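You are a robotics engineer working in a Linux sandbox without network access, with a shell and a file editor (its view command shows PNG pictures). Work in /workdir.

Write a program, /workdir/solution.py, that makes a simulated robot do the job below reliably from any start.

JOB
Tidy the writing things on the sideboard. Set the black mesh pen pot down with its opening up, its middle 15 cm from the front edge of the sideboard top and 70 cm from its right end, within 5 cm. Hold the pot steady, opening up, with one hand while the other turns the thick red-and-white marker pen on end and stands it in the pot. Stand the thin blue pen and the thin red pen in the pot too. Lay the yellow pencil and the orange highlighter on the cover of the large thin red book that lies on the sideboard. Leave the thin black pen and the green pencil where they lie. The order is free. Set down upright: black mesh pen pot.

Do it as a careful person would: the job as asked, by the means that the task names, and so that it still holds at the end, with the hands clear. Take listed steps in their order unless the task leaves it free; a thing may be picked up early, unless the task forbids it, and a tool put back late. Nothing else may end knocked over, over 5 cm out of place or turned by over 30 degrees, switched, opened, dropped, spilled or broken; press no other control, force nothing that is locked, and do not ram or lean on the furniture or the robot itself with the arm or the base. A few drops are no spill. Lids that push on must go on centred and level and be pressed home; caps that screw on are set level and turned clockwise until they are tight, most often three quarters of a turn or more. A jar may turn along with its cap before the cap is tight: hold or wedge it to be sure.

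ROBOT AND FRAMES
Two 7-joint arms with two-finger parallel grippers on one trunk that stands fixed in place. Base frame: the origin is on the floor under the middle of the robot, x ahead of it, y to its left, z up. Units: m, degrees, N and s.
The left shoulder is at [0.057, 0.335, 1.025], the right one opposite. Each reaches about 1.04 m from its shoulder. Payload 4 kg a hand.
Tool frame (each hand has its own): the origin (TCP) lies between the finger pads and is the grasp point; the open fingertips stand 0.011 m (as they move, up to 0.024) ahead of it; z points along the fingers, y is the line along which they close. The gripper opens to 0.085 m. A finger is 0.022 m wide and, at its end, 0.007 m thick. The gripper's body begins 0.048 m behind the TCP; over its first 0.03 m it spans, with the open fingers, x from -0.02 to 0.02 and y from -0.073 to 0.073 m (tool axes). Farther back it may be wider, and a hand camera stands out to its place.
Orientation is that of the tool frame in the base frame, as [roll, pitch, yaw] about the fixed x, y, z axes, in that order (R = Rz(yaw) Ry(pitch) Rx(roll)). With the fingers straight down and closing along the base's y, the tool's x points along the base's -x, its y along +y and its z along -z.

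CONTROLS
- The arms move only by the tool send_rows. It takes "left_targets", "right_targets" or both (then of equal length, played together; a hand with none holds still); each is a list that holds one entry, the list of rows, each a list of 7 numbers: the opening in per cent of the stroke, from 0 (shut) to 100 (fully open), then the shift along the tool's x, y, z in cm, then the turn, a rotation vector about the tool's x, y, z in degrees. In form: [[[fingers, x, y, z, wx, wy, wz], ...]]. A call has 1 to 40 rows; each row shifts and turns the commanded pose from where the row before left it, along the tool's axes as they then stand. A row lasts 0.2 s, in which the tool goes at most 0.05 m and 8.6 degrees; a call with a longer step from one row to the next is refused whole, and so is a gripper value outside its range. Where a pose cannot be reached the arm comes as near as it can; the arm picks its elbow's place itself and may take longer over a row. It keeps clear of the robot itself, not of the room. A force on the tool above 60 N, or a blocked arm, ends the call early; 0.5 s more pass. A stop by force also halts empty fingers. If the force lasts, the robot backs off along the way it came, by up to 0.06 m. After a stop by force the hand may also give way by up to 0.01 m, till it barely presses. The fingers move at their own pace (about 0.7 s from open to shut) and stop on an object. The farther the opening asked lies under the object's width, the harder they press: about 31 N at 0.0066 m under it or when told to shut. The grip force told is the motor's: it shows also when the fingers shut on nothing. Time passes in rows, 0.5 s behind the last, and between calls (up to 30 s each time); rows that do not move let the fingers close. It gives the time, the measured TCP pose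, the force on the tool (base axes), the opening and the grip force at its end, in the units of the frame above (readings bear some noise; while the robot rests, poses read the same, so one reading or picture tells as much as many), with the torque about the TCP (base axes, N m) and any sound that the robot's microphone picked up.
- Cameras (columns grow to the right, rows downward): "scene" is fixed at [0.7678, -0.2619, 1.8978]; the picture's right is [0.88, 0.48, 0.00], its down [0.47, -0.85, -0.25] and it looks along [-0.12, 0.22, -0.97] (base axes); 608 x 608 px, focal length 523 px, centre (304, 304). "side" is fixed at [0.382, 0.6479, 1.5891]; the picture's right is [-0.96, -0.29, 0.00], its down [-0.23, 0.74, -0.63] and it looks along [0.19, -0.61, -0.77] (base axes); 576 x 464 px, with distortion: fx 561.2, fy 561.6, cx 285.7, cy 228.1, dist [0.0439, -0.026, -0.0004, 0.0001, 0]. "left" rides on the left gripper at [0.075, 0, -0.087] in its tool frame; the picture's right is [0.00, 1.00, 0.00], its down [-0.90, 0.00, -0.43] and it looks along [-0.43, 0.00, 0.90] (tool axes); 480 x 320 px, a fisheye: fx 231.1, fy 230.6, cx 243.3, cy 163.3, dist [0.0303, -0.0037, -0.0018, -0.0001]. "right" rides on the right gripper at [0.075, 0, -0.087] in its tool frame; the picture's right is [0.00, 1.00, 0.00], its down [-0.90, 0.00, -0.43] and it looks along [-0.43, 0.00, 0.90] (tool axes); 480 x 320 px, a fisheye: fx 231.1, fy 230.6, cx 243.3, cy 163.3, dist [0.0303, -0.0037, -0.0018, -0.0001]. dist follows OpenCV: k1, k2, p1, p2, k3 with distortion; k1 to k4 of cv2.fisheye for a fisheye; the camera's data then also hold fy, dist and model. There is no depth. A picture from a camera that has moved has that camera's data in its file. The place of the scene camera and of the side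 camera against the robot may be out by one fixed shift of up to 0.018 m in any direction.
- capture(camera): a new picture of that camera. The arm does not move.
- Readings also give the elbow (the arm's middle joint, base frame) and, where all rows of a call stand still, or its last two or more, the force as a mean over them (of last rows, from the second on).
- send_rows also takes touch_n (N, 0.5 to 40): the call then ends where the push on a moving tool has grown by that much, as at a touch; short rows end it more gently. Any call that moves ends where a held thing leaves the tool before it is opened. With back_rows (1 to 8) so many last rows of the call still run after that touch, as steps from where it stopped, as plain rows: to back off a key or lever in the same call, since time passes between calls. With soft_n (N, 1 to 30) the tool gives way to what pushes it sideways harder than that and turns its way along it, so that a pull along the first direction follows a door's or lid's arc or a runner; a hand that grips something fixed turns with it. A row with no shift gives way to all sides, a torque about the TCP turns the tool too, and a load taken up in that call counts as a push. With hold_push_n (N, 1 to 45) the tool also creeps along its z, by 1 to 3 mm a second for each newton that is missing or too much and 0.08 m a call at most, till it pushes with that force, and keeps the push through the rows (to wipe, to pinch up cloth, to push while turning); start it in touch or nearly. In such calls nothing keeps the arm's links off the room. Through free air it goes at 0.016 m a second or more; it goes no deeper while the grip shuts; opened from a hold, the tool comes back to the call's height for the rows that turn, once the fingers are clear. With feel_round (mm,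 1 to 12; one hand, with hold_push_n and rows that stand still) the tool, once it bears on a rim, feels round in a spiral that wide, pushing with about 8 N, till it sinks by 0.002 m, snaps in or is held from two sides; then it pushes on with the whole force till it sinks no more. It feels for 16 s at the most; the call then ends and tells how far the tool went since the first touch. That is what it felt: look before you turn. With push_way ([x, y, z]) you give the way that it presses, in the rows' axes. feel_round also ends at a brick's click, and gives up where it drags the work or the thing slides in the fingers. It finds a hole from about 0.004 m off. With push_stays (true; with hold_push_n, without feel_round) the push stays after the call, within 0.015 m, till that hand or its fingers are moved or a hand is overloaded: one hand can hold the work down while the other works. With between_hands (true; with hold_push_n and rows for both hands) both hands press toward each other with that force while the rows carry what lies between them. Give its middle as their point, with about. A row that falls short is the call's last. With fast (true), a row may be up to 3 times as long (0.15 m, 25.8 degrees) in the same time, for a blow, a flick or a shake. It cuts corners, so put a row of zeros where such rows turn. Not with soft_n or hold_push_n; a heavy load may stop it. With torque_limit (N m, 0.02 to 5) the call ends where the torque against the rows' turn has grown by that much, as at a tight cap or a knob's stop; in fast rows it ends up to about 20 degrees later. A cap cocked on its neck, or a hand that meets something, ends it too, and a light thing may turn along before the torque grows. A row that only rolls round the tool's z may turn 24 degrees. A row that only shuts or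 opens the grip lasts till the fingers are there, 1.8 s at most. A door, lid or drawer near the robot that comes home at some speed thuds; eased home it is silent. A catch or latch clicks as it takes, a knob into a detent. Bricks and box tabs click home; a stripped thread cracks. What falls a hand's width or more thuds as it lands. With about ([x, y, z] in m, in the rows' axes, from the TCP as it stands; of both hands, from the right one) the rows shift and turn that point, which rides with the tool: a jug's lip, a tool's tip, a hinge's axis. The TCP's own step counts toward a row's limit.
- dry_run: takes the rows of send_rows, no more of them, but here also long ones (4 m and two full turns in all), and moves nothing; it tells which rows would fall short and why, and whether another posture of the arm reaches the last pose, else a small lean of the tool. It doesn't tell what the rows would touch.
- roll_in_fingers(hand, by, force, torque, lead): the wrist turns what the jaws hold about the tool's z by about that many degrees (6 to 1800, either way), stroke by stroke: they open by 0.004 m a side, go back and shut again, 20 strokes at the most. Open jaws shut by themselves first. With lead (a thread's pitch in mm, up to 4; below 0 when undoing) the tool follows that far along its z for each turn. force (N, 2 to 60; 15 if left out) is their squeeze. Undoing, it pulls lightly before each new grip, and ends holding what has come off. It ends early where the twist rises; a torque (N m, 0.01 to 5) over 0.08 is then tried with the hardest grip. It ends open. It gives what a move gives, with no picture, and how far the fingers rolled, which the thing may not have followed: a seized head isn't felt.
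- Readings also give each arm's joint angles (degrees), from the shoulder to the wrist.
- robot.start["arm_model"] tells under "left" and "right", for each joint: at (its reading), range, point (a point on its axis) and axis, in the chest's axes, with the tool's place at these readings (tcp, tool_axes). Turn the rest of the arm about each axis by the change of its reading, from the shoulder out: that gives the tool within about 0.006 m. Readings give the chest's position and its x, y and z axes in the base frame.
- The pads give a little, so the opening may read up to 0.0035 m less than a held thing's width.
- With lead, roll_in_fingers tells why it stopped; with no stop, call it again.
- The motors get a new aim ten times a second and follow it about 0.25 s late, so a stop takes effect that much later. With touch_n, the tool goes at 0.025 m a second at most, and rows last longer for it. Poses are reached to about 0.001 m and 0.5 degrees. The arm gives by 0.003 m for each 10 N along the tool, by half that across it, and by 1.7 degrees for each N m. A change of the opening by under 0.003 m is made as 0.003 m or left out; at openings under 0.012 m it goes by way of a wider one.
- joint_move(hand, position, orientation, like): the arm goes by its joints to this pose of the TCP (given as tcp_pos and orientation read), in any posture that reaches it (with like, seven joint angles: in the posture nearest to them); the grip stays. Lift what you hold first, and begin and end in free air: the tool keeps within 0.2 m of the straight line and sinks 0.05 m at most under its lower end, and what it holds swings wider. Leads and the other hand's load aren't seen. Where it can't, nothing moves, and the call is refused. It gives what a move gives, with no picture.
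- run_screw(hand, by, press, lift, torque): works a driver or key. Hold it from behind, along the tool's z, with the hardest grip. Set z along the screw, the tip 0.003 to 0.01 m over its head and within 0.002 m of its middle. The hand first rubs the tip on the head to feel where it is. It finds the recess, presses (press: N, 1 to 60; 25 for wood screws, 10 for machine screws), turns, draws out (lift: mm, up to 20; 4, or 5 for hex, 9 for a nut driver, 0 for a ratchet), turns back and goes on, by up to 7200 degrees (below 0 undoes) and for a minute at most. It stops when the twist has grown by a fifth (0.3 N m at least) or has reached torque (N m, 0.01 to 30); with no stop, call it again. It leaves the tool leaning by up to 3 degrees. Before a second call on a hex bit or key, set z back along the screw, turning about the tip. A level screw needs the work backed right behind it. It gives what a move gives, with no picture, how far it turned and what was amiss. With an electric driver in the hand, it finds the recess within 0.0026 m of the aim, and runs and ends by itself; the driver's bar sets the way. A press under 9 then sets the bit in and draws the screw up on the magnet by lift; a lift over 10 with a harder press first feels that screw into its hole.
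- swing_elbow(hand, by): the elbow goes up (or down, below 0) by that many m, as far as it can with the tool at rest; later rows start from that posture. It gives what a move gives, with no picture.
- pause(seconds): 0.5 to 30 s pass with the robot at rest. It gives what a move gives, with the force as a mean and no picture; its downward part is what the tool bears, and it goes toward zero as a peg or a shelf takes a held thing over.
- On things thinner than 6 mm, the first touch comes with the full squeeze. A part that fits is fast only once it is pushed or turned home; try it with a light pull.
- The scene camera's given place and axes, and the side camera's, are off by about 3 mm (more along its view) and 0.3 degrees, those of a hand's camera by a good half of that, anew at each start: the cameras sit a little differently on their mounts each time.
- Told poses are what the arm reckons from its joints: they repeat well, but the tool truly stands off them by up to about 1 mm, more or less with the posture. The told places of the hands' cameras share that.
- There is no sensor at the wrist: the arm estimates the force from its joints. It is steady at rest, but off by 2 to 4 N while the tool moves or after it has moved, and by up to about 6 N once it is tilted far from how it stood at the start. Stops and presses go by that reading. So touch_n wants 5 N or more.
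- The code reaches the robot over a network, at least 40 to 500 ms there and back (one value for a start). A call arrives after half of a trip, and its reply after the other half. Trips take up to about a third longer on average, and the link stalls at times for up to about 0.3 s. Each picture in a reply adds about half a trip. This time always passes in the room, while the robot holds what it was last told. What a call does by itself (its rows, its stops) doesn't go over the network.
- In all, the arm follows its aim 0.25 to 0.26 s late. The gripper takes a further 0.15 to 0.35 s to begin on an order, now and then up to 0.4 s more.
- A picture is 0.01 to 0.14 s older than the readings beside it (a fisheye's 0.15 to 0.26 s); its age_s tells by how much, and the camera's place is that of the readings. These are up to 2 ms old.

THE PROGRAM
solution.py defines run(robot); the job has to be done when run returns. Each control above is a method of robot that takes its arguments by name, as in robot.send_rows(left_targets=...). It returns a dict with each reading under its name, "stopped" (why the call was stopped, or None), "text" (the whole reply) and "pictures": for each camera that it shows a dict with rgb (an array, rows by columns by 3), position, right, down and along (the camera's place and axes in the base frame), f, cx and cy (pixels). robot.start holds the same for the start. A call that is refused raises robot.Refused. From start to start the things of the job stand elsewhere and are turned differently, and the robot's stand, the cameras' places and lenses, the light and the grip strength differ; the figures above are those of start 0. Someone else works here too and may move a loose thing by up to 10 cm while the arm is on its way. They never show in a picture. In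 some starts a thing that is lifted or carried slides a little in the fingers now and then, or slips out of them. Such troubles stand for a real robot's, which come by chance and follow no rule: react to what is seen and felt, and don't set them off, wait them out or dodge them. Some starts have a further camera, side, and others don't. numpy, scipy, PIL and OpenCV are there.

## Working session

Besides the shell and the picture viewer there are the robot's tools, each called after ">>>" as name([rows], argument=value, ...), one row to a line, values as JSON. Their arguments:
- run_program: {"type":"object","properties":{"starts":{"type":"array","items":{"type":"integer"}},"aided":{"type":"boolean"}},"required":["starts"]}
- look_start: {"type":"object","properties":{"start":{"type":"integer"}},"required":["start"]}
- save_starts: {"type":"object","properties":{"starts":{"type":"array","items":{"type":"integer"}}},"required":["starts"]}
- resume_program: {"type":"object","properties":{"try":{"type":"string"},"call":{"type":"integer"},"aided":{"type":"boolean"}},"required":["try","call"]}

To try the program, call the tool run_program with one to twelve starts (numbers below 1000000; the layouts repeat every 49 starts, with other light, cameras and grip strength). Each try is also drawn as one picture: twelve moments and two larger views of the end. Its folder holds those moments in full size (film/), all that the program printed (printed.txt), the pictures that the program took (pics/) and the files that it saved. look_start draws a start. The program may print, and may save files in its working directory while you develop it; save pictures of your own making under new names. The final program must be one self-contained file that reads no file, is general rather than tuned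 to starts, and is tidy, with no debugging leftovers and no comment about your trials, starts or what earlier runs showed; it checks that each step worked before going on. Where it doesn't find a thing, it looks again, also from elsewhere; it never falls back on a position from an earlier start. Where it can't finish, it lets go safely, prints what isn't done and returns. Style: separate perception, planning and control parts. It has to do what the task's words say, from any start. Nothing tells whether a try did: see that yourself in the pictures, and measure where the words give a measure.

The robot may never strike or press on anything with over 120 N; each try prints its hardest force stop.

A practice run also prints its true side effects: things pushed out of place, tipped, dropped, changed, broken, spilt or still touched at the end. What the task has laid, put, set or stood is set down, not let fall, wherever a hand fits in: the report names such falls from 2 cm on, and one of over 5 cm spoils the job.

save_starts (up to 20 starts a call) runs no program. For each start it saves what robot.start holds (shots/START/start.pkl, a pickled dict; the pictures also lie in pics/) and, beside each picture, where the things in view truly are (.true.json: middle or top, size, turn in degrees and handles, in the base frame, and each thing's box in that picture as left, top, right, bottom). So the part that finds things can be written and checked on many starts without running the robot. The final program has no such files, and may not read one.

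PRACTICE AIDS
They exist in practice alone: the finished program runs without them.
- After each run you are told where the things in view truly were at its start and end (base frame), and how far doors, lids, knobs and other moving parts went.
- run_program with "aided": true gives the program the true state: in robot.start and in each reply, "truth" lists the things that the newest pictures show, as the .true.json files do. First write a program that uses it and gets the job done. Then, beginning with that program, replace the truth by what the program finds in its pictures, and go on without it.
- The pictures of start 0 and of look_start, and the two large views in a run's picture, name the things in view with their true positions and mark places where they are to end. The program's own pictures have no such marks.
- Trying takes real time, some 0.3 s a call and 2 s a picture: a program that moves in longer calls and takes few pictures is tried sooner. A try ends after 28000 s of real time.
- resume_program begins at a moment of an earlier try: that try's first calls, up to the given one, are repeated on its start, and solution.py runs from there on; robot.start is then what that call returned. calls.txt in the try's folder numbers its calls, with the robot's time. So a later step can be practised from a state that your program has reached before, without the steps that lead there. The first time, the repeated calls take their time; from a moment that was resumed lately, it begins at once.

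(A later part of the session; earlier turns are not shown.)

```bash
cd /workdir; for d in 020_start1001 021_start1014 021_start1017; do echo $d; awk '{printf "%s:%s:%s ", $1,$2,substr($4,1,4)}' runs/$d/calls.txt | fold -w 220; echo; ls runs/$d/pics | grep png | tr '\n' ' ' | sed 's/.png//g'; echo; done
```

```text
020_start1001
1:7.9:join 2:16.1:join 3:18.4:send 4:18.6:capt 5:21.1:send 6:23.5:send 7:23.7:capt 8:26.3:send 9:30.1:capt 10:31.4:capt 11:34.7:dry_ 12:38.8:send 13:39.0:capt 14:41.6:dry_ 15:42.9:send 16:45.6:send 17:45.7:capt 18:48.4:s
end 19:50.4:send 20:51.3:send 21:52.8:send 22:54.4:send 23:54.6:dry_ 24:57.6:send 25:57.8:capt 26:58.7:dry_ 27:60.0:send 28:62.6:send 29:63.9:send 30:66.2:send 31:66.4:capt 32:70.8:send 33:72.2:send 34:72.4:capt 35:76.2:
dry_ 36:81.3:send 37:81.5:capt 38:83.8:dry_ 39:85.2:send 40:87.9:send 41:88.1:capt 42:90.2:send 43:95.0:send 44:96.1:send 45:96.3:capt 46:99.8:dry_ 47:104.7:send 48:104.9:capt 49:107.4:dry_ 50:108.7:send 51:111.4:send 52
:111.6:capt 53:114.1:send 54:116.3:send 55:117.2:send 56:118.8:send 57:120.5:send 58:120.8:dry_ 59:125.3:send 60:125.5:capt 61:126.3:dry_ 62:127.7:send 63:130.2:send 64:131.5:send 65:133.8:send 66:134.0:capt 67:140.0:sen
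d 68:141.3:send 69:141.5:capt 70:146.2:dry_ 71:153.9:send 72:154.1:capt 73:154.8:dry_ 74:156.2:send 75:158.9:send 76:159.1:capt 77:162.4:send 78:164.0:send 79:167.5:send 80:169.7:send 81:170.0:capt 82:172.6:dry_ 83:180.9
:send 84:181.1:capt 85:183.4:dry_ 86:184.7:send 87:187.5:send 88:187.7:capt 89:189.6:send 90:191.8:send 91:192.7:send 92:194.0:send 93:195.7:send 94:197.3:dry_ 95:203.2:send 96:203.5:capt 97:205.4:dry_ 98:207.6:send 99:2
07.8:capt 100:209.6:dry_ 101:210.9:send 102:215.3:send 103:218.7:send 104:218.9:capt 105:220.7:send 106:224.4:send 107:224.6:capt 108:228.8:send 109:230.1:send 110:231.2:send 111:234.2:send 112:234.4:capt 113:240.5:send 
114:243.1:join 115:244.8:send 116:245.0:capt 117:249.5:dry_ 118:253.6:send 119:253.8:capt 120:257.0:dry_ 121:258.2:send 122:261.0:send 123:261.2:capt 124:263.2:send 125:265.3:send 126:266.2:send 127:267.5:send 128:269.0:
send 129:270.3:dry_ 130:274.0:send 131:274.3:capt 132:276.0:dry_ 133:278.1:send 134:278.3:capt 135:280.0:dry_ 136:281.4:send 137:285.7:send 138:288.7:send 139:289.1:capt 140:290.6:send 141:294.3:send 142:294.5:capt 143:2
98.4:send 144:299.7:send 145:299.9:capt 146:303.7:dry_ 147:308.3:send 148:308.5:capt 149:311.1:dry_ 150:312.5:send 151:315.2:send 152:315.4:capt 153:317.5:send 154:319.6:send 155:320.5:send 156:322.0:send 157:323.6:send 
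158:325.2:dry_ 159:328.5:send 160:328.8:capt 161:331.0:dry_ 162:333.1:send 163:333.4:capt 164:334.8:dry_ 165:336.1:send 166:340.5:send 167:343.9:send 168:344.1:capt 169:345.7:send 170:349.2:send 171:349.4:capt 172:353.6:
send 173:356.1:join 174:357.4:send 175:357.6:capt 176:363.0:send 177:363.2:capt 178:369.1:send 179:372.0:send 180:372.2:capt 181:376.7:send 
000_left 000_right 000_scene 000_side 006_left 010_right 013_scene 014_scene 018_right 023_right 033_right 040_right 044_scene 048_right 053_right 058_scene 062_right 067_right 077_right 084_right 088_scene 092_left 096_left 102_left 106_right 111_right 120_right 124_right 130_right 133_right 139_left 144_scene 147_left 152_left 161_left 164_left 170_left 173_left 176_scene 179_left 183_left 192_left 195_left 201_left 204_left 209_scene 211_left 214_right 
021_start1014
1:7.5:join 2:15.7:join 3:18.2:send 4:18.6:capt 5:21.3:send 6:23.9:send 7:24.3:capt 8:27.0:send 9:30.5:capt 10:31.7:capt 11:34.9:dry_ 12:39.2:send 13:39.6:capt 14:41.7:dry_ 15:43.2:send 16:46.2:send 17:46.5:capt 18:48.9:s
end 19:52.8:send 20:54.3:send 21:54.7:capt 22:57.3:dry_ 23:61.8:send 24:62.2:capt 25:64.6:dry_ 26:66.1:send 27:69.0:send 28:69.4:capt 29:72.2:send 30:74.5:send 31:75.6:send 32:77.1:send 33:78.8:send 34:79.3:dry_ 35:82.3:
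send 36:82.8:capt 37:83.8:dry_ 38:85.4:send 39:88.2:send 40:89.7:send 41:92.2:send 42:92.6:capt 43:96.8:send 44:98.3:send 45:98.7:capt 46:101.5:dry_ 47:106.8:send 48:107.3:capt 49:109.3:dry_ 50:110.8:send 51:113.8:send 5
2:114.2:capt 53:116.8:send 54:119.3:send 55:120.4:send 56:122.0:send 57:123.9:send 58:124.3:dry_ 59:128.1:send 60:128.6:capt 61:129.8:dry_ 62:131.2:send 63:133.9:send 64:135.7:send 65:138.2:send 66:138.6:capt 67:142.9:se
nd 68:144.4:send 69:144.8:capt 70:149.8:dry_ 71:156.1:send 72:156.5:capt 73:157.2:dry_ 74:158.8:send 75:161.8:send 76:162.2:capt 77:165.4:send 78:167.1:send 79:170.7:send 80:173.0:send 81:173.4:capt 82:176.3:dry_ 83:185.
0:send 84:185.4:capt 85:187.8:dry_ 86:189.3:send 87:192.3:send 88:192.7:capt 89:195.0:send 90:197.3:send 91:198.4:send 92:200.1:send 93:202.0:send 94:203.6:dry_ 95:209.3:send 96:209.7:capt 97:211.5:dry_ 98:213.9:send 99:
214.3:capt 100:216.2:dry_ 101:217.8:send 102:222.3:send 103:225.3:send 104:225.7:capt 105:227.7:send 106:231.2:send 107:231.6:capt 108:236.0:send 109:237.5:send 110:238.9:send 111:242.0:send 112:242.4:capt 113:248.4:send
 114:250.3:send 115:250.7:capt 116:254.6:dry_ 117:258.7:send 118:259.1:capt 119:261.7:dry_ 120:263.2:send 121:266.1:send 122:266.5:capt 123:268.8:send 124:271.2:send 125:272.3:send 126:273.8:send 127:275.7:send 128:277.1
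:dry_ 129:281.0:send 130:281.3:capt 131:283.5:dry_ 132:286.5:send 133:287.0:capt 134:288.9:dry_ 135:290.6:send 136:295.2:send 137:298.4:send 138:298.8:capt 139:300.7:send 140:304.2:send 141:304.6:capt 142:308.7:send 143:
312.2:join 144:313.9:send 145:314.3:capt 146:318.3:dry_ 147:322.4:send 148:322.8:capt 149:325.4:dry_ 150:326.9:send 151:329.8:send 152:330.2:capt 153:332.5:send 154:334.8:send 155:335.9:send 156:337.6:send 157:339.6:send
 158:341.2:dry_ 159:344.9:send 160:345.3:capt 161:347.9:dry_ 162:350.2:send 163:350.6:capt 164:352.3:dry_ 165:353.8:send 166:358.5:send 167:361.9:send 168:362.3:capt 169:364.1:send 170:367.9:send 171:368.4:capt 172:372.3
:send 173:373.6:send 174:374.0:capt 175:379.2:send 176:379.6:capt 177:384.9:send 178:387.6:send 179:388.0:capt 180:392.8:send 
000_left 000_right 000_scene 000_side 006_left 010_right 013_scene 014_scene 018_right 023_right 028_scene 032_right 037_right 047_right 054_right 058_scene 062_right 067_right 077_right 084_right 088_scene 092_left 096_left 102_left 106_right 111_right 121_right 124_right 130_right 133_right 139_left 143_scene 146_left 151_left 160_left 163_left 169_left 172_left 176_scene 179_left 183_left 192_left 196_left 201_left 204_left 208_scene 210_left 213_right 
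021_start1017
1:8.0:join 2:15.8:join 3:18.0:send 4:18.1:capt 5:20.4:send 6:22.7:send 7:22.8:capt 8:25.1:send 9:27.8:send 10:27.9:capt 11:30.6:send 12:33.3:send 13:33.4:capt 14:36.1:send 15:39.4:capt 16:40.4:capt 17:43.1:dry_ 18:47.6:s
end 19:47.7:capt 20:49.4:dry_ 21:50.6:send 22:53.3:send 23:53.4:capt 24:55.9:send 25:57.9:send 26:58.8:send 27:60.0:send 28:61.5:send 29:61.6:dry_ 30:64.7:send 31:64.8:capt 32:65.6:dry_ 33:66.8:send 34:69.3:send 35:70.5:
send 36:72.7:send 37:72.9:capt 38:77.1:send 39:78.3:send 40:78.4:capt 41:81.1:dry_ 42:86.7:send 43:86.9:capt 44:88.5:dry_ 45:89.9:send 46:92.6:send 47:92.7:capt 48:94.5:send 49:99.6:send 50:100.8:send 51:100.9:capt 52:10
3.5:dry_ 53:109.0:send 54:109.1:capt 55:110.7:dry_ 56:111.9:send 57:114.6:send 58:114.7:capt 59:116.8:send 60:118.9:send 61:119.7:send 62:121.1:send 63:122.8:send 64:128.1:send 65:129.7:send 66:130.1:capt 67:132.4:dry_ 6
8:137.8:send 69:137.9:capt 70:139.3:dry_ 71:140.5:send 72:143.2:send 73:143.3:capt 74:145.4:send 75:147.3:send 76:148.1:send 77:149.3:send 78:151.0:send 79:151.2:dry_ 80:156.2:send 81:156.4:capt 82:156.9:dry_ 83:158.2:se
nd 84:160.4:send 85:161.7:send 86:164.0:send 87:164.1:capt 88:170.8:send 89:172.4:join 90:173.7:send 91:173.8:capt 92:178.6:dry_ 93:184.4:send 94:184.5:capt 95:184.9:dry_ 96:186.2:send 97:189.0:send 98:189.1:capt 99:192.
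3:send 100:193.5:send 101:196.5:send 102:198.5:send 103:198.7:capt 104:201.1:dry_ 105:209.9:send 106:210.0:capt 107:212.2:dry_ 108:213.4:send 109:216.1:send 110:216.2:capt 111:218.3:send 112:220.3:send 113:221.1:send 114
:222.3:send 115:224.0:send 116:225.2:dry_ 117:227.5:send 118:233.8:send 119:235.2:send 120:236.3:send 121:239.1:send 122:239.2:capt 123:244.2:send 124:249.7:join 125:251.1:send 126:251.2:capt 127:255.0:dry_ 128:262.6:sen
d 129:262.8:capt 130:263.4:dry_ 131:264.6:send 132:267.4:send 133:267.5:capt 134:270.5:send 135:272.3:send 136:274.4:send 137:276.3:send 138:276.4:capt 139:278.7:dry_ 140:283.0:send 141:283.1:capt 142:285.9:dry_ 143:287.
2:send 144:289.8:send 145:289.9:capt 146:292.1:send 147:294.3:send 148:295.1:send 149:296.3:send 150:297.9:send 151:299.0:dry_ 152:303.3:send 153:303.4:capt 154:304.8:dry_ 155:306.8:send 156:306.9:capt 157:308.6:dry_ 158
:309.9:send 159:314.2:send 160:317.3:send 161:317.4:capt 162:318.8:send 163:322.4:send 164:322.5:capt 165:326.5:send 166:327.6:send 167:328.6:send 168:331.5:send 169:331.6:capt 170:337.1:send 171:339.8:join 172:341.3:sen
d 173:341.4:capt 174:345.0:dry_ 175:349.1:send 176:349.2:capt 177:351.8:dry_ 178:353.0:send 179:355.6:send 180:355.8:capt 181:357.6:send 182:359.8:send 183:360.6:send 184:362.5:send 185:364.1:send 186:365.3:dry_ 187:369.
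0:send 188:369.1:capt 189:370.6:dry_ 190:372.7:send 191:372.8:capt 192:374.1:dry_ 193:375.4:send 194:379.6:send 195:382.6:send 196:382.8:capt 197:384.4:send 198:388.1:send 199:388.2:capt 200:391.9:send 201:393.2:send 202
:393.3:capt 203:396.5:dry_ 204:400.5:send 205:400.7:capt 206:402.8:dry_ 207:404.1:send 208:406.7:send 209:406.8:capt 210:408.7:send 211:410.9:send 212:411.7:send 213:413.1:send 214:414.8:send 215:416.2:dry_ 216:419.5:sen
d 217:419.7:capt 218:421.8:dry_ 219:424.2:send 220:424.4:capt 221:425.9:dry_ 222:427.2:send 223:431.5:send 224:434.7:send 225:434.8:capt 226:436.3:send 227:439.7:send 228:439.8:capt 229:443.7:send 230:445.7:send 231:447.
6:send 232:455.3:join 233:456.6:send 234:456.7:capt 235:461.8:send 236:461.9:capt 237:467.8:send 238:470.6:send 239:470.7:capt 240:475.0:send 
000_left 000_right 000_scene 000_side 006_left 010_right 014_left 018_right 020_scene 021_scene 025_right 030_right 040_right 047_right 051_scene 055_right 060_right 065_scene 069_right 073_right 083_scene 087_right 091_right 101_right 107_right 112_scene 116_left 120_left 126_left 130_right 134_right 148_left 153_scene 156_left 161_left 166_left 170_right 174_right 183_right 186_right 192_right 195_right 201_left 205_scene 208_left 212_left 221_left 224_left 230_left 233_left 236_scene 239_left 243_left 252_left 255_left 260_left 264_left 270_scene 272_left 275_right 
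```

```bash
cd /workdir; python - <<'E'
import cv2,numpy as np
rows=[]
for d,ns in (('020_start1001',['048_right','053_right']),('021_start1014',['018_right','023_right']),('021_start1017',['055_right','060_right'])):
    rows.append(np.hstack([cv2.imread(f'runs/{d}/pics/{n}.png') for n in ns]))
cv2.imwrite('dev/m0.png',np.vstack(rows))
E
```

```text
(no output)
```

View /workdir/dev/m0.png

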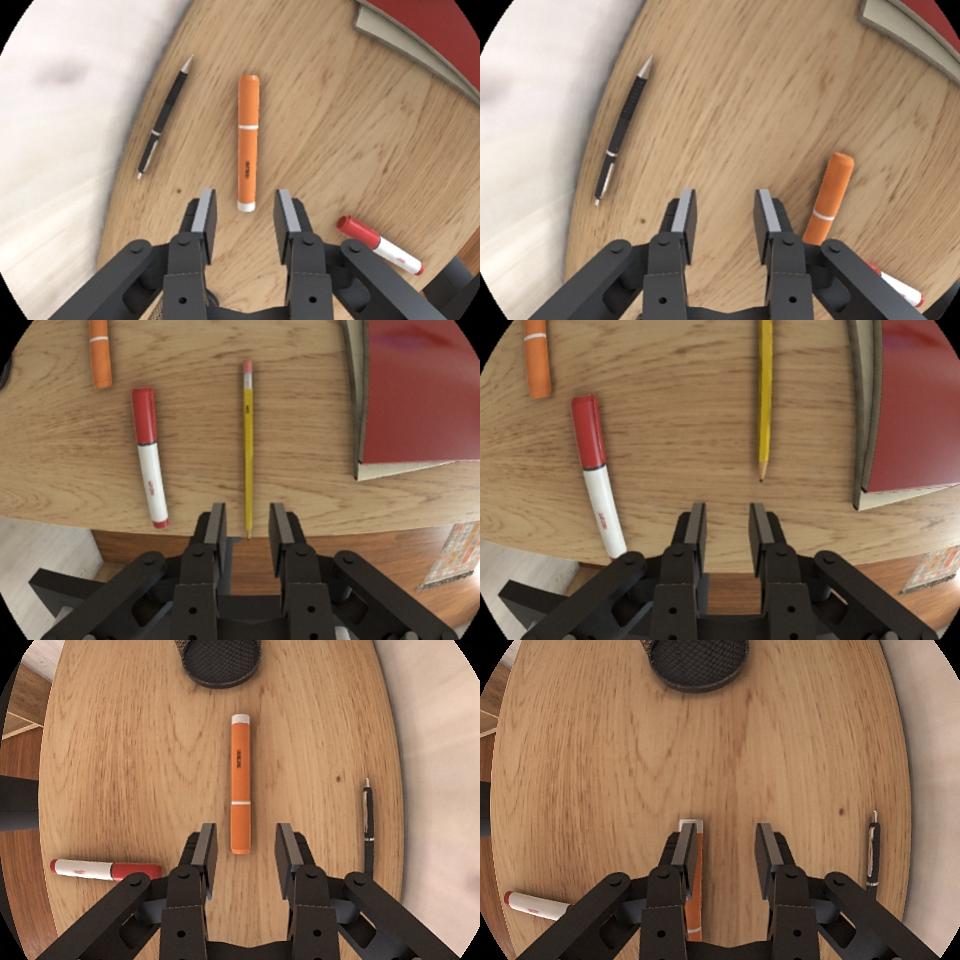

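>>> run_program(starts=[1024,1025,1026,1027,1028,1029,1030,1031,1032,1033,1034,1035])

```text
start 1024: the program ran to its end; ended at 310 s after 171 calls; force stops 0; side effects: none; picture: runs/022_start1024/film.png
truly, at the start (base frame, m): pen pot middle [0.67, 0.196, 0.849], turned -90.0 degrees; sideboard top top [0.638, 0.07, 0.8], turned -90.0 degrees; marker pen middle [0.53, -0.024, 0.809], turned 0.0 degrees; pen middle [0.52, 0.366, 0.805], turned 0.0 degrees; pen middle [0.55, 0.296, 0.805], turned 0.0 degrees; pencil middle [0.733, -0.084, 0.804], turned -80.0 degrees; paperback middle [0.63, -0.35, 0.817], turned -63.0 degrees; highlighter middle [0.61, -0.093, 0.808], turned -146.0 degrees
truly, at the end (base frame, m): pen pot middle [0.581, 0.072, 0.849], turned -108.0 degrees; sideboard top top [0.638, 0.07, 0.8], turned -90.0 degrees; marker pen middle [0.592, 0.08, 0.868], turned -123.0 degrees; pen middle [0.575, 0.06, 0.864], turned -57.0 degrees; pen middle [0.576, 0.07, 0.866], turned -86.0 degrees; pencil middle [0.663, -0.351, 0.826], turned -79.0 degrees; paperback middle [0.63, -0.35, 0.817], turned -61.0 degrees; highlighter middle [0.595, -0.312, 0.83], turned -117.0 degrees; paperback middle [0.63, -0.35, 0.806], turned -41.0 degrees
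truly, parts that move: top sideboard drawer slides from 0 (shut) to 308 (open) mm: 0 at the start, 0 to 0 on the way, 0 at the end
The writing things are tidied.

start 1025: the program ran to its end; ended at 347 s after 180 calls; force stops 0; side effects: none; picture: runs/022_start1025/film.png
truly, at the start (base frame, m): pen pot middle [0.703, 0.18, 0.849], turned -90.0 degrees; sideboard top top [0.688, 0.07, 0.8], turned -90.0 degrees; marker pen middle [0.563, -0.04, 0.809], turned 0.0 degrees; pen middle [0.553, 0.35, 0.805], turned 0.0 degrees; pen middle [0.591, 0.258, 0.805], turned -106.0 degrees; pencil middle [0.503, -0.151, 0.804], turned -94.0 degrees; paperback middle [0.68, -0.35, 0.817], turned -63.0 degrees; highlighter middle [0.734, -0.093, 0.808], turned 127.0 degrees
truly, at the end (base frame, m): pen pot middle [0.629, 0.067, 0.849], turned -104.0 degrees; sideboard top top [0.688, 0.07, 0.8], turned -90.0 degrees; marker pen middle [0.644, 0.08, 0.869], turned -115.0 degrees; pen middle [0.634, 0.063, 0.863], turned -16.0 degrees; pen middle [0.637, 0.047, 0.867], turned -174.0 degrees; pencil middle [0.655, -0.345, 0.826], turned -94.0 degrees; paperback middle [0.68, -0.35, 0.817], turned -66.0 degrees; highlighter middle [0.713, -0.387, 0.83], turned 127.0 degrees; paperback middle [0.68, -0.35, 0.806], turned 143.0 degrees
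truly, parts that move: top sideboard drawer slides from 0 (shut) to 308 (open) mm: 0 at the start, 0 to 0 on the way, 0 at the end
The writing things are tidied.

start 1026: the program ran to its end; ended at 324 s after 170 calls; force stops 0; side effects: none; picture: runs/022_start1026/film.png
truly, at the start (base frame, m): pen pot middle [0.7, 0.23, 0.849], turned -90.0 degrees; sideboard top top [0.688, 0.12, 0.8], turned -90.0 degrees; marker pen middle [0.573, 0.022, 0.809], turned 6.0 degrees; pen middle [0.55, 0.4, 0.805], turned 0.0 degrees; pen middle [0.584, 0.303, 0.805], turned -8.0 degrees; pencil middle [0.587, -0.093, 0.804], turned 20.0 degrees; paperback middle [0.68, -0.3, 0.817], turned -63.0 degrees; highlighter middle [0.814, 0.18, 0.808], turned 56.0 degrees
truly, at the end (base frame, m): pen pot middle [0.629, 0.121, 0.849], turned -91.0 degrees; sideboard top top [0.688, 0.12, 0.8], turned -90.0 degrees; marker pen middle [0.638, 0.133, 0.869], turned -108.0 degrees; pen middle [0.633, 0.112, 0.864], turned -5.0 degrees; pen middle [0.619, 0.112, 0.863], turned -76.0 degrees; pencil middle [0.674, -0.286, 0.826], turned 49.0 degrees; paperback middle [0.68, -0.3, 0.817], turned -65.0 degrees; highlighter middle [0.697, -0.322, 0.83], turned 56.0 degrees
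truly, parts that move: top sideboard drawer slides from 0 (shut) to 308 (open) mm: 0 at the start, 0 to 0 on the way, 0 at the end
The writing things are tidied.

start 1027: the program ran to its end; ended at 324 s after 176 calls; force stops 0; side effects: none; picture: runs/022_start1027/film.png
truly, at the start (base frame, m): pen pot middle [0.757, 0.139, 0.849], turned -137.0 degrees; sideboard top top [0.738, 0.02, 0.8], turned -90.0 degrees; marker pen middle [0.63, -0.074, 0.809], turned 0.0 degrees; pen middle [0.62, 0.316, 0.805], turned 0.0 degrees; pen middle [0.637, 0.221, 0.805], turned 121.0 degrees; pencil middle [0.538, -0.058, 0.804], turned 87.0 degrees; paperback middle [0.73, -0.4, 0.817], turned -63.0 degrees; highlighter middle [0.67, -0.159, 0.808], turned 169.0 degrees
truly, at the end (base frame, m): pen pot middle [0.679, 0.017, 0.849], turned -135.0 degrees; sideboard top top [0.738, 0.02, 0.8], turned -90.0 degrees; marker pen middle [0.683, 0.029, 0.868], turned -133.0 degrees; pen middle [0.667, 0.013, 0.864], turned 136.0 degrees; pen middle [0.708, 0.012, 0.875], turned -4.0 degrees; pencil middle [0.698, -0.406, 0.826], turned 87.0 degrees; paperback middle [0.73, -0.4, 0.817], turned -65.0 degrees; highlighter middle [0.758, -0.395, 0.83], turned 124.0 degrees
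truly, parts that move: top sideboard drawer slides from 0 (shut) to 308 (open) mm: 0 at the start, 0 to 0 on the way, 0 at the end; right sideboard door turns from 0 (shut) to 108 (open) degrees: 0 at the start, 0 to 0 on the way, 0 at the end; left sideboard door turns from 0 (shut) to 108 (open) degrees: 0 at the start, 0 to 0 on the way, 0 at the end
The writing things are tidied.

start 1028: the program ran to its end; ended at 336 s after 173 calls; force stops 0; side effects: none; picture: runs/022_start1028/film.png
truly, at the start (base frame, m): pen pot middle [0.733, 0.18, 0.849], turned -90.0 degrees; sideboard top top [0.688, 0.07, 0.8], turned -90.0 degrees; marker pen middle [0.584, -0.032, 0.809], turned 9.0 degrees; pen middle [0.583, 0.35, 0.805], turned 0.0 degrees; pen middle [0.613, 0.28, 0.805], turned 0.0 degrees; pencil middle [0.695, -0.035, 0.804], turned -92.0 degrees; paperback middle [0.68, -0.35, 0.817], turned -63.0 degrees; highlighter middle [0.8, 0.067, 0.808], turned -84.0 degrees; paperback middle [0.68, -0.35, 0.806], turned 76.0 degrees
truly, at the end (base frame, m): pen pot middle [0.626, 0.072, 0.849], turned -120.0 degrees; sideboard top top [0.688, 0.07, 0.8], turned -90.0 degrees; marker pen middle [0.637, 0.077, 0.868], turned -131.0 degrees; pen middle [0.624, 0.057, 0.864], turned -39.0 degrees; pen middle [0.612, 0.065, 0.864], turned -95.0 degrees; pencil middle [0.712, -0.344, 0.826], turned -93.0 degrees; paperback middle [0.68, -0.35, 0.817], turned -63.0 degrees; highlighter middle [0.668, -0.334, 0.83], turned -83.0 degrees; paperback middle [0.68, -0.35, 0.806], turned -84.0 degrees
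truly, parts that move: top sideboard drawer slides from 0 (shut) to 308 (open) mm: 0 at the start, 0 to 0 on the way, 0 at the end
The writing things are tidied.

start 1029: the program ran to its end; ended at 360 s after 172 calls; force stops 0; side effects: none; picture: runs/022_start1029/film.png
truly, at the start (base frame, m): pen pot middle [0.72, 0.192, 0.849], turned -90.0 degrees; sideboard top top [0.688, 0.07, 0.8], turned -90.0 degrees; marker pen middle [0.595, -0.038, 0.809], turned -142.0 degrees; pen middle [0.57, 0.362, 0.805], turned 0.0 degrees; pen middle [0.583, 0.27, 0.805], turned -93.0 degrees; pencil middle [0.496, -0.138, 0.804], turned -79.0 degrees; paperback middle [0.68, -0.35, 0.817], turned -63.0 degrees; highlighter middle [0.807, 0.0, 0.808], turned -88.0 degrees
truly, at the end (base frame, m): pen pot middle [0.629, 0.072, 0.849], turned -120.0 degrees; sideboard top top [0.688, 0.07, 0.8], turned -90.0 degrees; marker pen middle [0.639, 0.085, 0.87], turned 66.0 degrees; pen middle [0.633, 0.068, 0.864], turned -6.0 degrees; pen middle [0.624, 0.099, 0.873], turned -140.0 degrees; pencil middle [0.649, -0.345, 0.826], turned -80.0 degrees; paperback middle [0.68, -0.35, 0.817], turned -66.0 degrees; highlighter middle [0.709, -0.327, 0.83], turned -89.0 degrees; paperback middle [0.68, -0.35, 0.806], turned -146.0 degrees
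truly, parts that move: top sideboard drawer slides from 0 (shut) to 308 (open) mm: 0 at the start, 0 to 0 on the way, 0 at the end; right sideboard door turns from 0 (shut) to 108 (open) degrees: 0 at the start, 0 to 0 on the way, 0 at the end
The writing things are tidied.

start 1030: the program ran to its end; ended at 435 s after 213 calls; force stops 0; side effects: none; picture: runs/022_start1030/film.png
truly, at the start (base frame, m): pen pot middle [0.684, 0.19, 0.849], turned 152.0 degrees; sideboard top top [0.638, 0.07, 0.8], turned -90.0 degrees; marker pen middle [0.53, -0.04, 0.809], turned 0.0 degrees; pen middle [0.511, 0.313, 0.805], turned -178.0 degrees; pen middle [0.55, 0.28, 0.805], turned 0.0 degrees; pencil middle [0.65, -0.092, 0.804], turned 92.0 degrees; paperback middle [0.63, -0.35, 0.817], turned -63.0 degrees; highlighter middle [0.741, -0.099, 0.808], turned 66.0 degrees; paperback middle [0.63, -0.35, 0.806], turned 76.0 degrees
truly, at the end (base frame, m): pen pot middle [0.583, 0.063, 0.849], turned 135.0 degrees; sideboard top top [0.638, 0.07, 0.8], turned -90.0 degrees; marker pen middle [0.592, 0.077, 0.87], turned -115.0 degrees; pen middle [0.59, 0.059, 0.863], turned -1.0 degrees; pen middle [0.563, 0.082, 0.874], turned 149.0 degrees; pencil middle [0.657, -0.342, 0.826], turned 92.0 degrees; paperback middle [0.63, -0.35, 0.817], turned -62.0 degrees; highlighter middle [0.601, -0.312, 0.83], turned 66.0 degrees; paperback middle [0.63, -0.35, 0.806], turned -51.0 degrees
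truly, parts that move: top sideboard drawer slides from 0 (shut) to 308 (open) mm: 0 at the start, 0 to 0 on the way, 0 at the end
Setback: stopped in row 4 (left hand): the held thing left the tool; the commanded pose is now the measured one
Setback: the red pen is not seen in the pot
The writing things are tidied.

start 1031: the program ran to its end; ended at 323 s after 170 calls; force stops 0; side effects: none; picture: runs/022_start1031/film.png
truly, at the start (base frame, m): pen pot middle [0.707, 0.174, 0.849], turned -19.0 degrees; sideboard top top [0.688, 0.07, 0.8], turned -90.0 degrees; marker pen middle [0.58, -0.04, 0.809], turned 0.0 degrees; pen middle [0.575, 0.336, 0.805], turned -168.0 degrees; pen middle [0.6, 0.28, 0.805], turned 0.0 degrees; pencil middle [0.67, -0.159, 0.804], turned 173.0 degrees; paperback middle [0.68, -0.35, 0.817], turned -63.0 degrees; highlighter middle [0.756, -0.046, 0.808], turned -50.0 degrees
truly, at the end (base frame, m): pen pot middle [0.627, 0.072, 0.849], turned -34.0 degrees; sideboard top top [0.688, 0.07, 0.8], turned -90.0 degrees; marker pen middle [0.642, 0.08, 0.87], turned -131.0 degrees; pen middle [0.63, 0.062, 0.863], turned 165.0 degrees; pen middle [0.626, 0.07, 0.866], turned -37.0 degrees; pencil middle [0.682, -0.331, 0.826], turned 143.0 degrees; paperback middle [0.68, -0.35, 0.817], turned -62.0 degrees; highlighter middle [0.667, -0.368, 0.83], turned -50.0 degrees; paperback middle [0.68, -0.35, 0.806], turned 39.0 degrees
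truly, parts that move: top sideboard drawer slides from 0 (shut) to 308 (open) mm: 0 at the start, 0 to 0 on the way, 0 at the end
The writing things are tidied.

start 1032: the program ran to its end; ended at 351 s after 172 calls; force stops 0; side effects: none; picture: runs/022_start1032/film.png
truly, at the start (base frame, m): pen pot middle [0.708, 0.176, 0.849], turned -3.0 degrees; sideboard top top [0.688, 0.02, 0.8], turned -90.0 degrees; marker pen middle [0.568, -0.094, 0.809], turned -37.0 degrees; pen middle [0.57, 0.3, 0.805], turned 0.0 degrees; pen middle [0.604, 0.209, 0.805], turned 124.0 degrees; pencil middle [0.687, -0.132, 0.804], turned -94.0 degrees; paperback middle [0.68, -0.4, 0.817], turned -63.0 degrees; highlighter middle [0.774, -0.074, 0.808], turned 107.0 degrees
truly, at the end (base frame, m): pen pot middle [0.629, 0.019, 0.849], turned -32.0 degrees; sideboard top top [0.688, 0.02, 0.8], turned -90.0 degrees; marker pen middle [0.636, 0.03, 0.868], turned 54.0 degrees; pen middle [0.623, 0.006, 0.864], turned -50.0 degrees; pen middle [0.632, 0.012, 0.868], turned -174.0 degrees; pencil middle [0.711, -0.393, 0.826], turned -94.0 degrees; paperback middle [0.68, -0.4, 0.817], turned -63.0 degrees; highlighter middle [0.663, -0.379, 0.83], turned 108.0 degrees
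truly, parts that move: top sideboard drawer slides from 0 (shut) to 308 (open) mm: 0 at the start, 0 to 0 on the way, 0 at the end
The writing things are tidied.

start 1033: the program ran to its end; ended at 344 s after 181 calls; force stops 0; side effects: none; picture: runs/022_start1033/film.png
truly, at the start (base frame, m): pen pot middle [0.766, 0.164, 0.849], turned 21.0 degrees; sideboard top top [0.738, 0.02, 0.8], turned -90.0 degrees; marker pen middle [0.672, -0.103, 0.809], turned 10.0 degrees; pen middle [0.62, 0.288, 0.805], turned 0.0 degrees; pen middle [0.643, 0.194, 0.805], turned -138.0 degrees; pencil middle [0.601, -0.212, 0.804], turned -6.0 degrees; paperback middle [0.73, -0.4, 0.817], turned -63.0 degrees; highlighter middle [0.883, 0.091, 0.808], turned -38.0 degrees
truly, at the end (base frame, m): pen pot middle [0.68, 0.018, 0.849], turned 5.0 degrees; sideboard top top [0.738, 0.02, 0.8], turned -90.0 degrees; marker pen middle [0.689, 0.025, 0.868], turned -134.0 degrees; pen middle [0.674, 0.004, 0.864], turned -47.0 degrees; pen middle [0.668, 0.015, 0.864], turned 80.0 degrees; pencil middle [0.713, -0.38, 0.826], turned -51.0 degrees; paperback middle [0.73, -0.4, 0.817], turned -65.0 degrees; highlighter middle [0.742, -0.34, 0.83], turned -39.0 degrees
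truly, parts that move: top sideboard drawer slides from 0 (shut) to 308 (open) mm: 0 at the start, 0 to 0 on the way, 0 at the end
The writing things are tidied.

start 1034: the program ran to its end; ended at 444 s after 248 calls; force stops 0; side effects: none; picture: runs/022_start1034/film.png
truly, at the start (base frame, m): pen pot middle [0.72, 0.18, 0.849], turned -90.0 degrees; sideboard top top [0.688, 0.07, 0.8], turned -90.0 degrees; marker pen middle [0.568, -0.028, 0.809], turned -29.0 degrees; pen middle [0.57, 0.35, 0.805], turned 0.0 degrees; pen middle [0.589, 0.276, 0.805], turned -9.0 degrees; pencil middle [0.497, -0.218, 0.804], turned 87.0 degrees; paperback middle [0.68, -0.35, 0.817], turned -63.0 degrees; highlighter middle [0.761, -0.042, 0.808], turned -177.0 degrees
truly, at the end (base frame, m): pen pot middle [0.628, 0.074, 0.849], turned -105.0 degrees; sideboard top top [0.688, 0.07, 0.8], turned -90.0 degrees; marker pen middle [0.641, 0.084, 0.87], turned -125.0 degrees; pen middle [0.632, 0.067, 0.864], turned -13.0 degrees; pen middle [0.626, 0.073, 0.867], turned -49.0 degrees; pencil middle [0.648, -0.355, 0.826], turned 87.0 degrees; paperback middle [0.68, -0.35, 0.817], turned -66.0 degrees; highlighter middle [0.706, -0.305, 0.83], turned 121.0 degrees; paperback middle [0.68, -0.35, 0.806], turned -127.0 degrees
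truly, parts that move: top sideboard drawer slides from 0 (shut) to 308 (open) mm: 0 at the start, 0 to 0 on the way, 0 at the end; right sideboard door turns from 0 (shut) to 108 (open) degrees: 0 at the start, 0 to 0 on the way, 0 at the end; middle sideboard drawer slides from 0 (shut) to 308 (open) mm: 0 at the start, 0 to 0 on the way, 0 at the end
Setback: stopped in row 5 (right hand): the held thing left the tool; the commanded pose is now the measured one
Setback: stopped in row 8 (right hand): the held thing left the tool; the commanded pose is now the measured one
Setback: stopped in row 5 (left hand): the held thing left the tool; the commanded pose is now the measured one
The writing things are tidied.

start 1035: the program ran to its end; ended at 459 s after 244 calls; force stops 0; side effects: none; picture: runs/022_start1035/film.png
truly, at the start (base frame, m): pen pot middle [0.72, 0.18, 0.849], turned -90.0 degrees; sideboard top top [0.688, 0.07, 0.8], turned -90.0 degrees; marker pen middle [0.564, -0.021, 0.809], turned -163.0 degrees; pen middle [0.57, 0.35, 0.805], turned 0.0 degrees; pen middle [0.6, 0.28, 0.805], turned 0.0 degrees; pencil middle [0.565, -0.164, 0.804], turned -2.0 degrees; paperback middle [0.68, -0.35, 0.817], turned -63.0 degrees; highlighter middle [0.706, -0.116, 0.808], turned -74.0 degrees
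truly, at the end (base frame, m): pen pot middle [0.63, 0.067, 0.849], turned -104.0 degrees; sideboard top top [0.688, 0.07, 0.8], turned -90.0 degrees; marker pen middle [0.644, 0.077, 0.871], turned -125.0 degrees; pen middle [0.63, 0.047, 0.869], turned -58.0 degrees; pen middle [0.633, 0.06, 0.863], turned -34.0 degrees; pencil middle [0.678, -0.327, 0.826], turned -47.0 degrees; paperback middle [0.68, -0.35, 0.817], turned -60.0 degrees; highlighter middle [0.654, -0.374, 0.83], turned -65.0 degrees; paperback middle [0.68, -0.35, 0.806], turned 24.0 degrees
truly, parts that move: top sideboard drawer slides from 0 (shut) to 308 (open) mm: 0 at the start, 0 to 0 on the way, 0 at the end
Setback: the right hand has no way to go on
Setback: stopped in row 5 (right hand): the held thing left the tool; the commanded pose is now the measured one
Setback: stopped in row 11 (right hand): the held thing left the tool; the commanded pose is now the measured one
The writing things are tidied.
```

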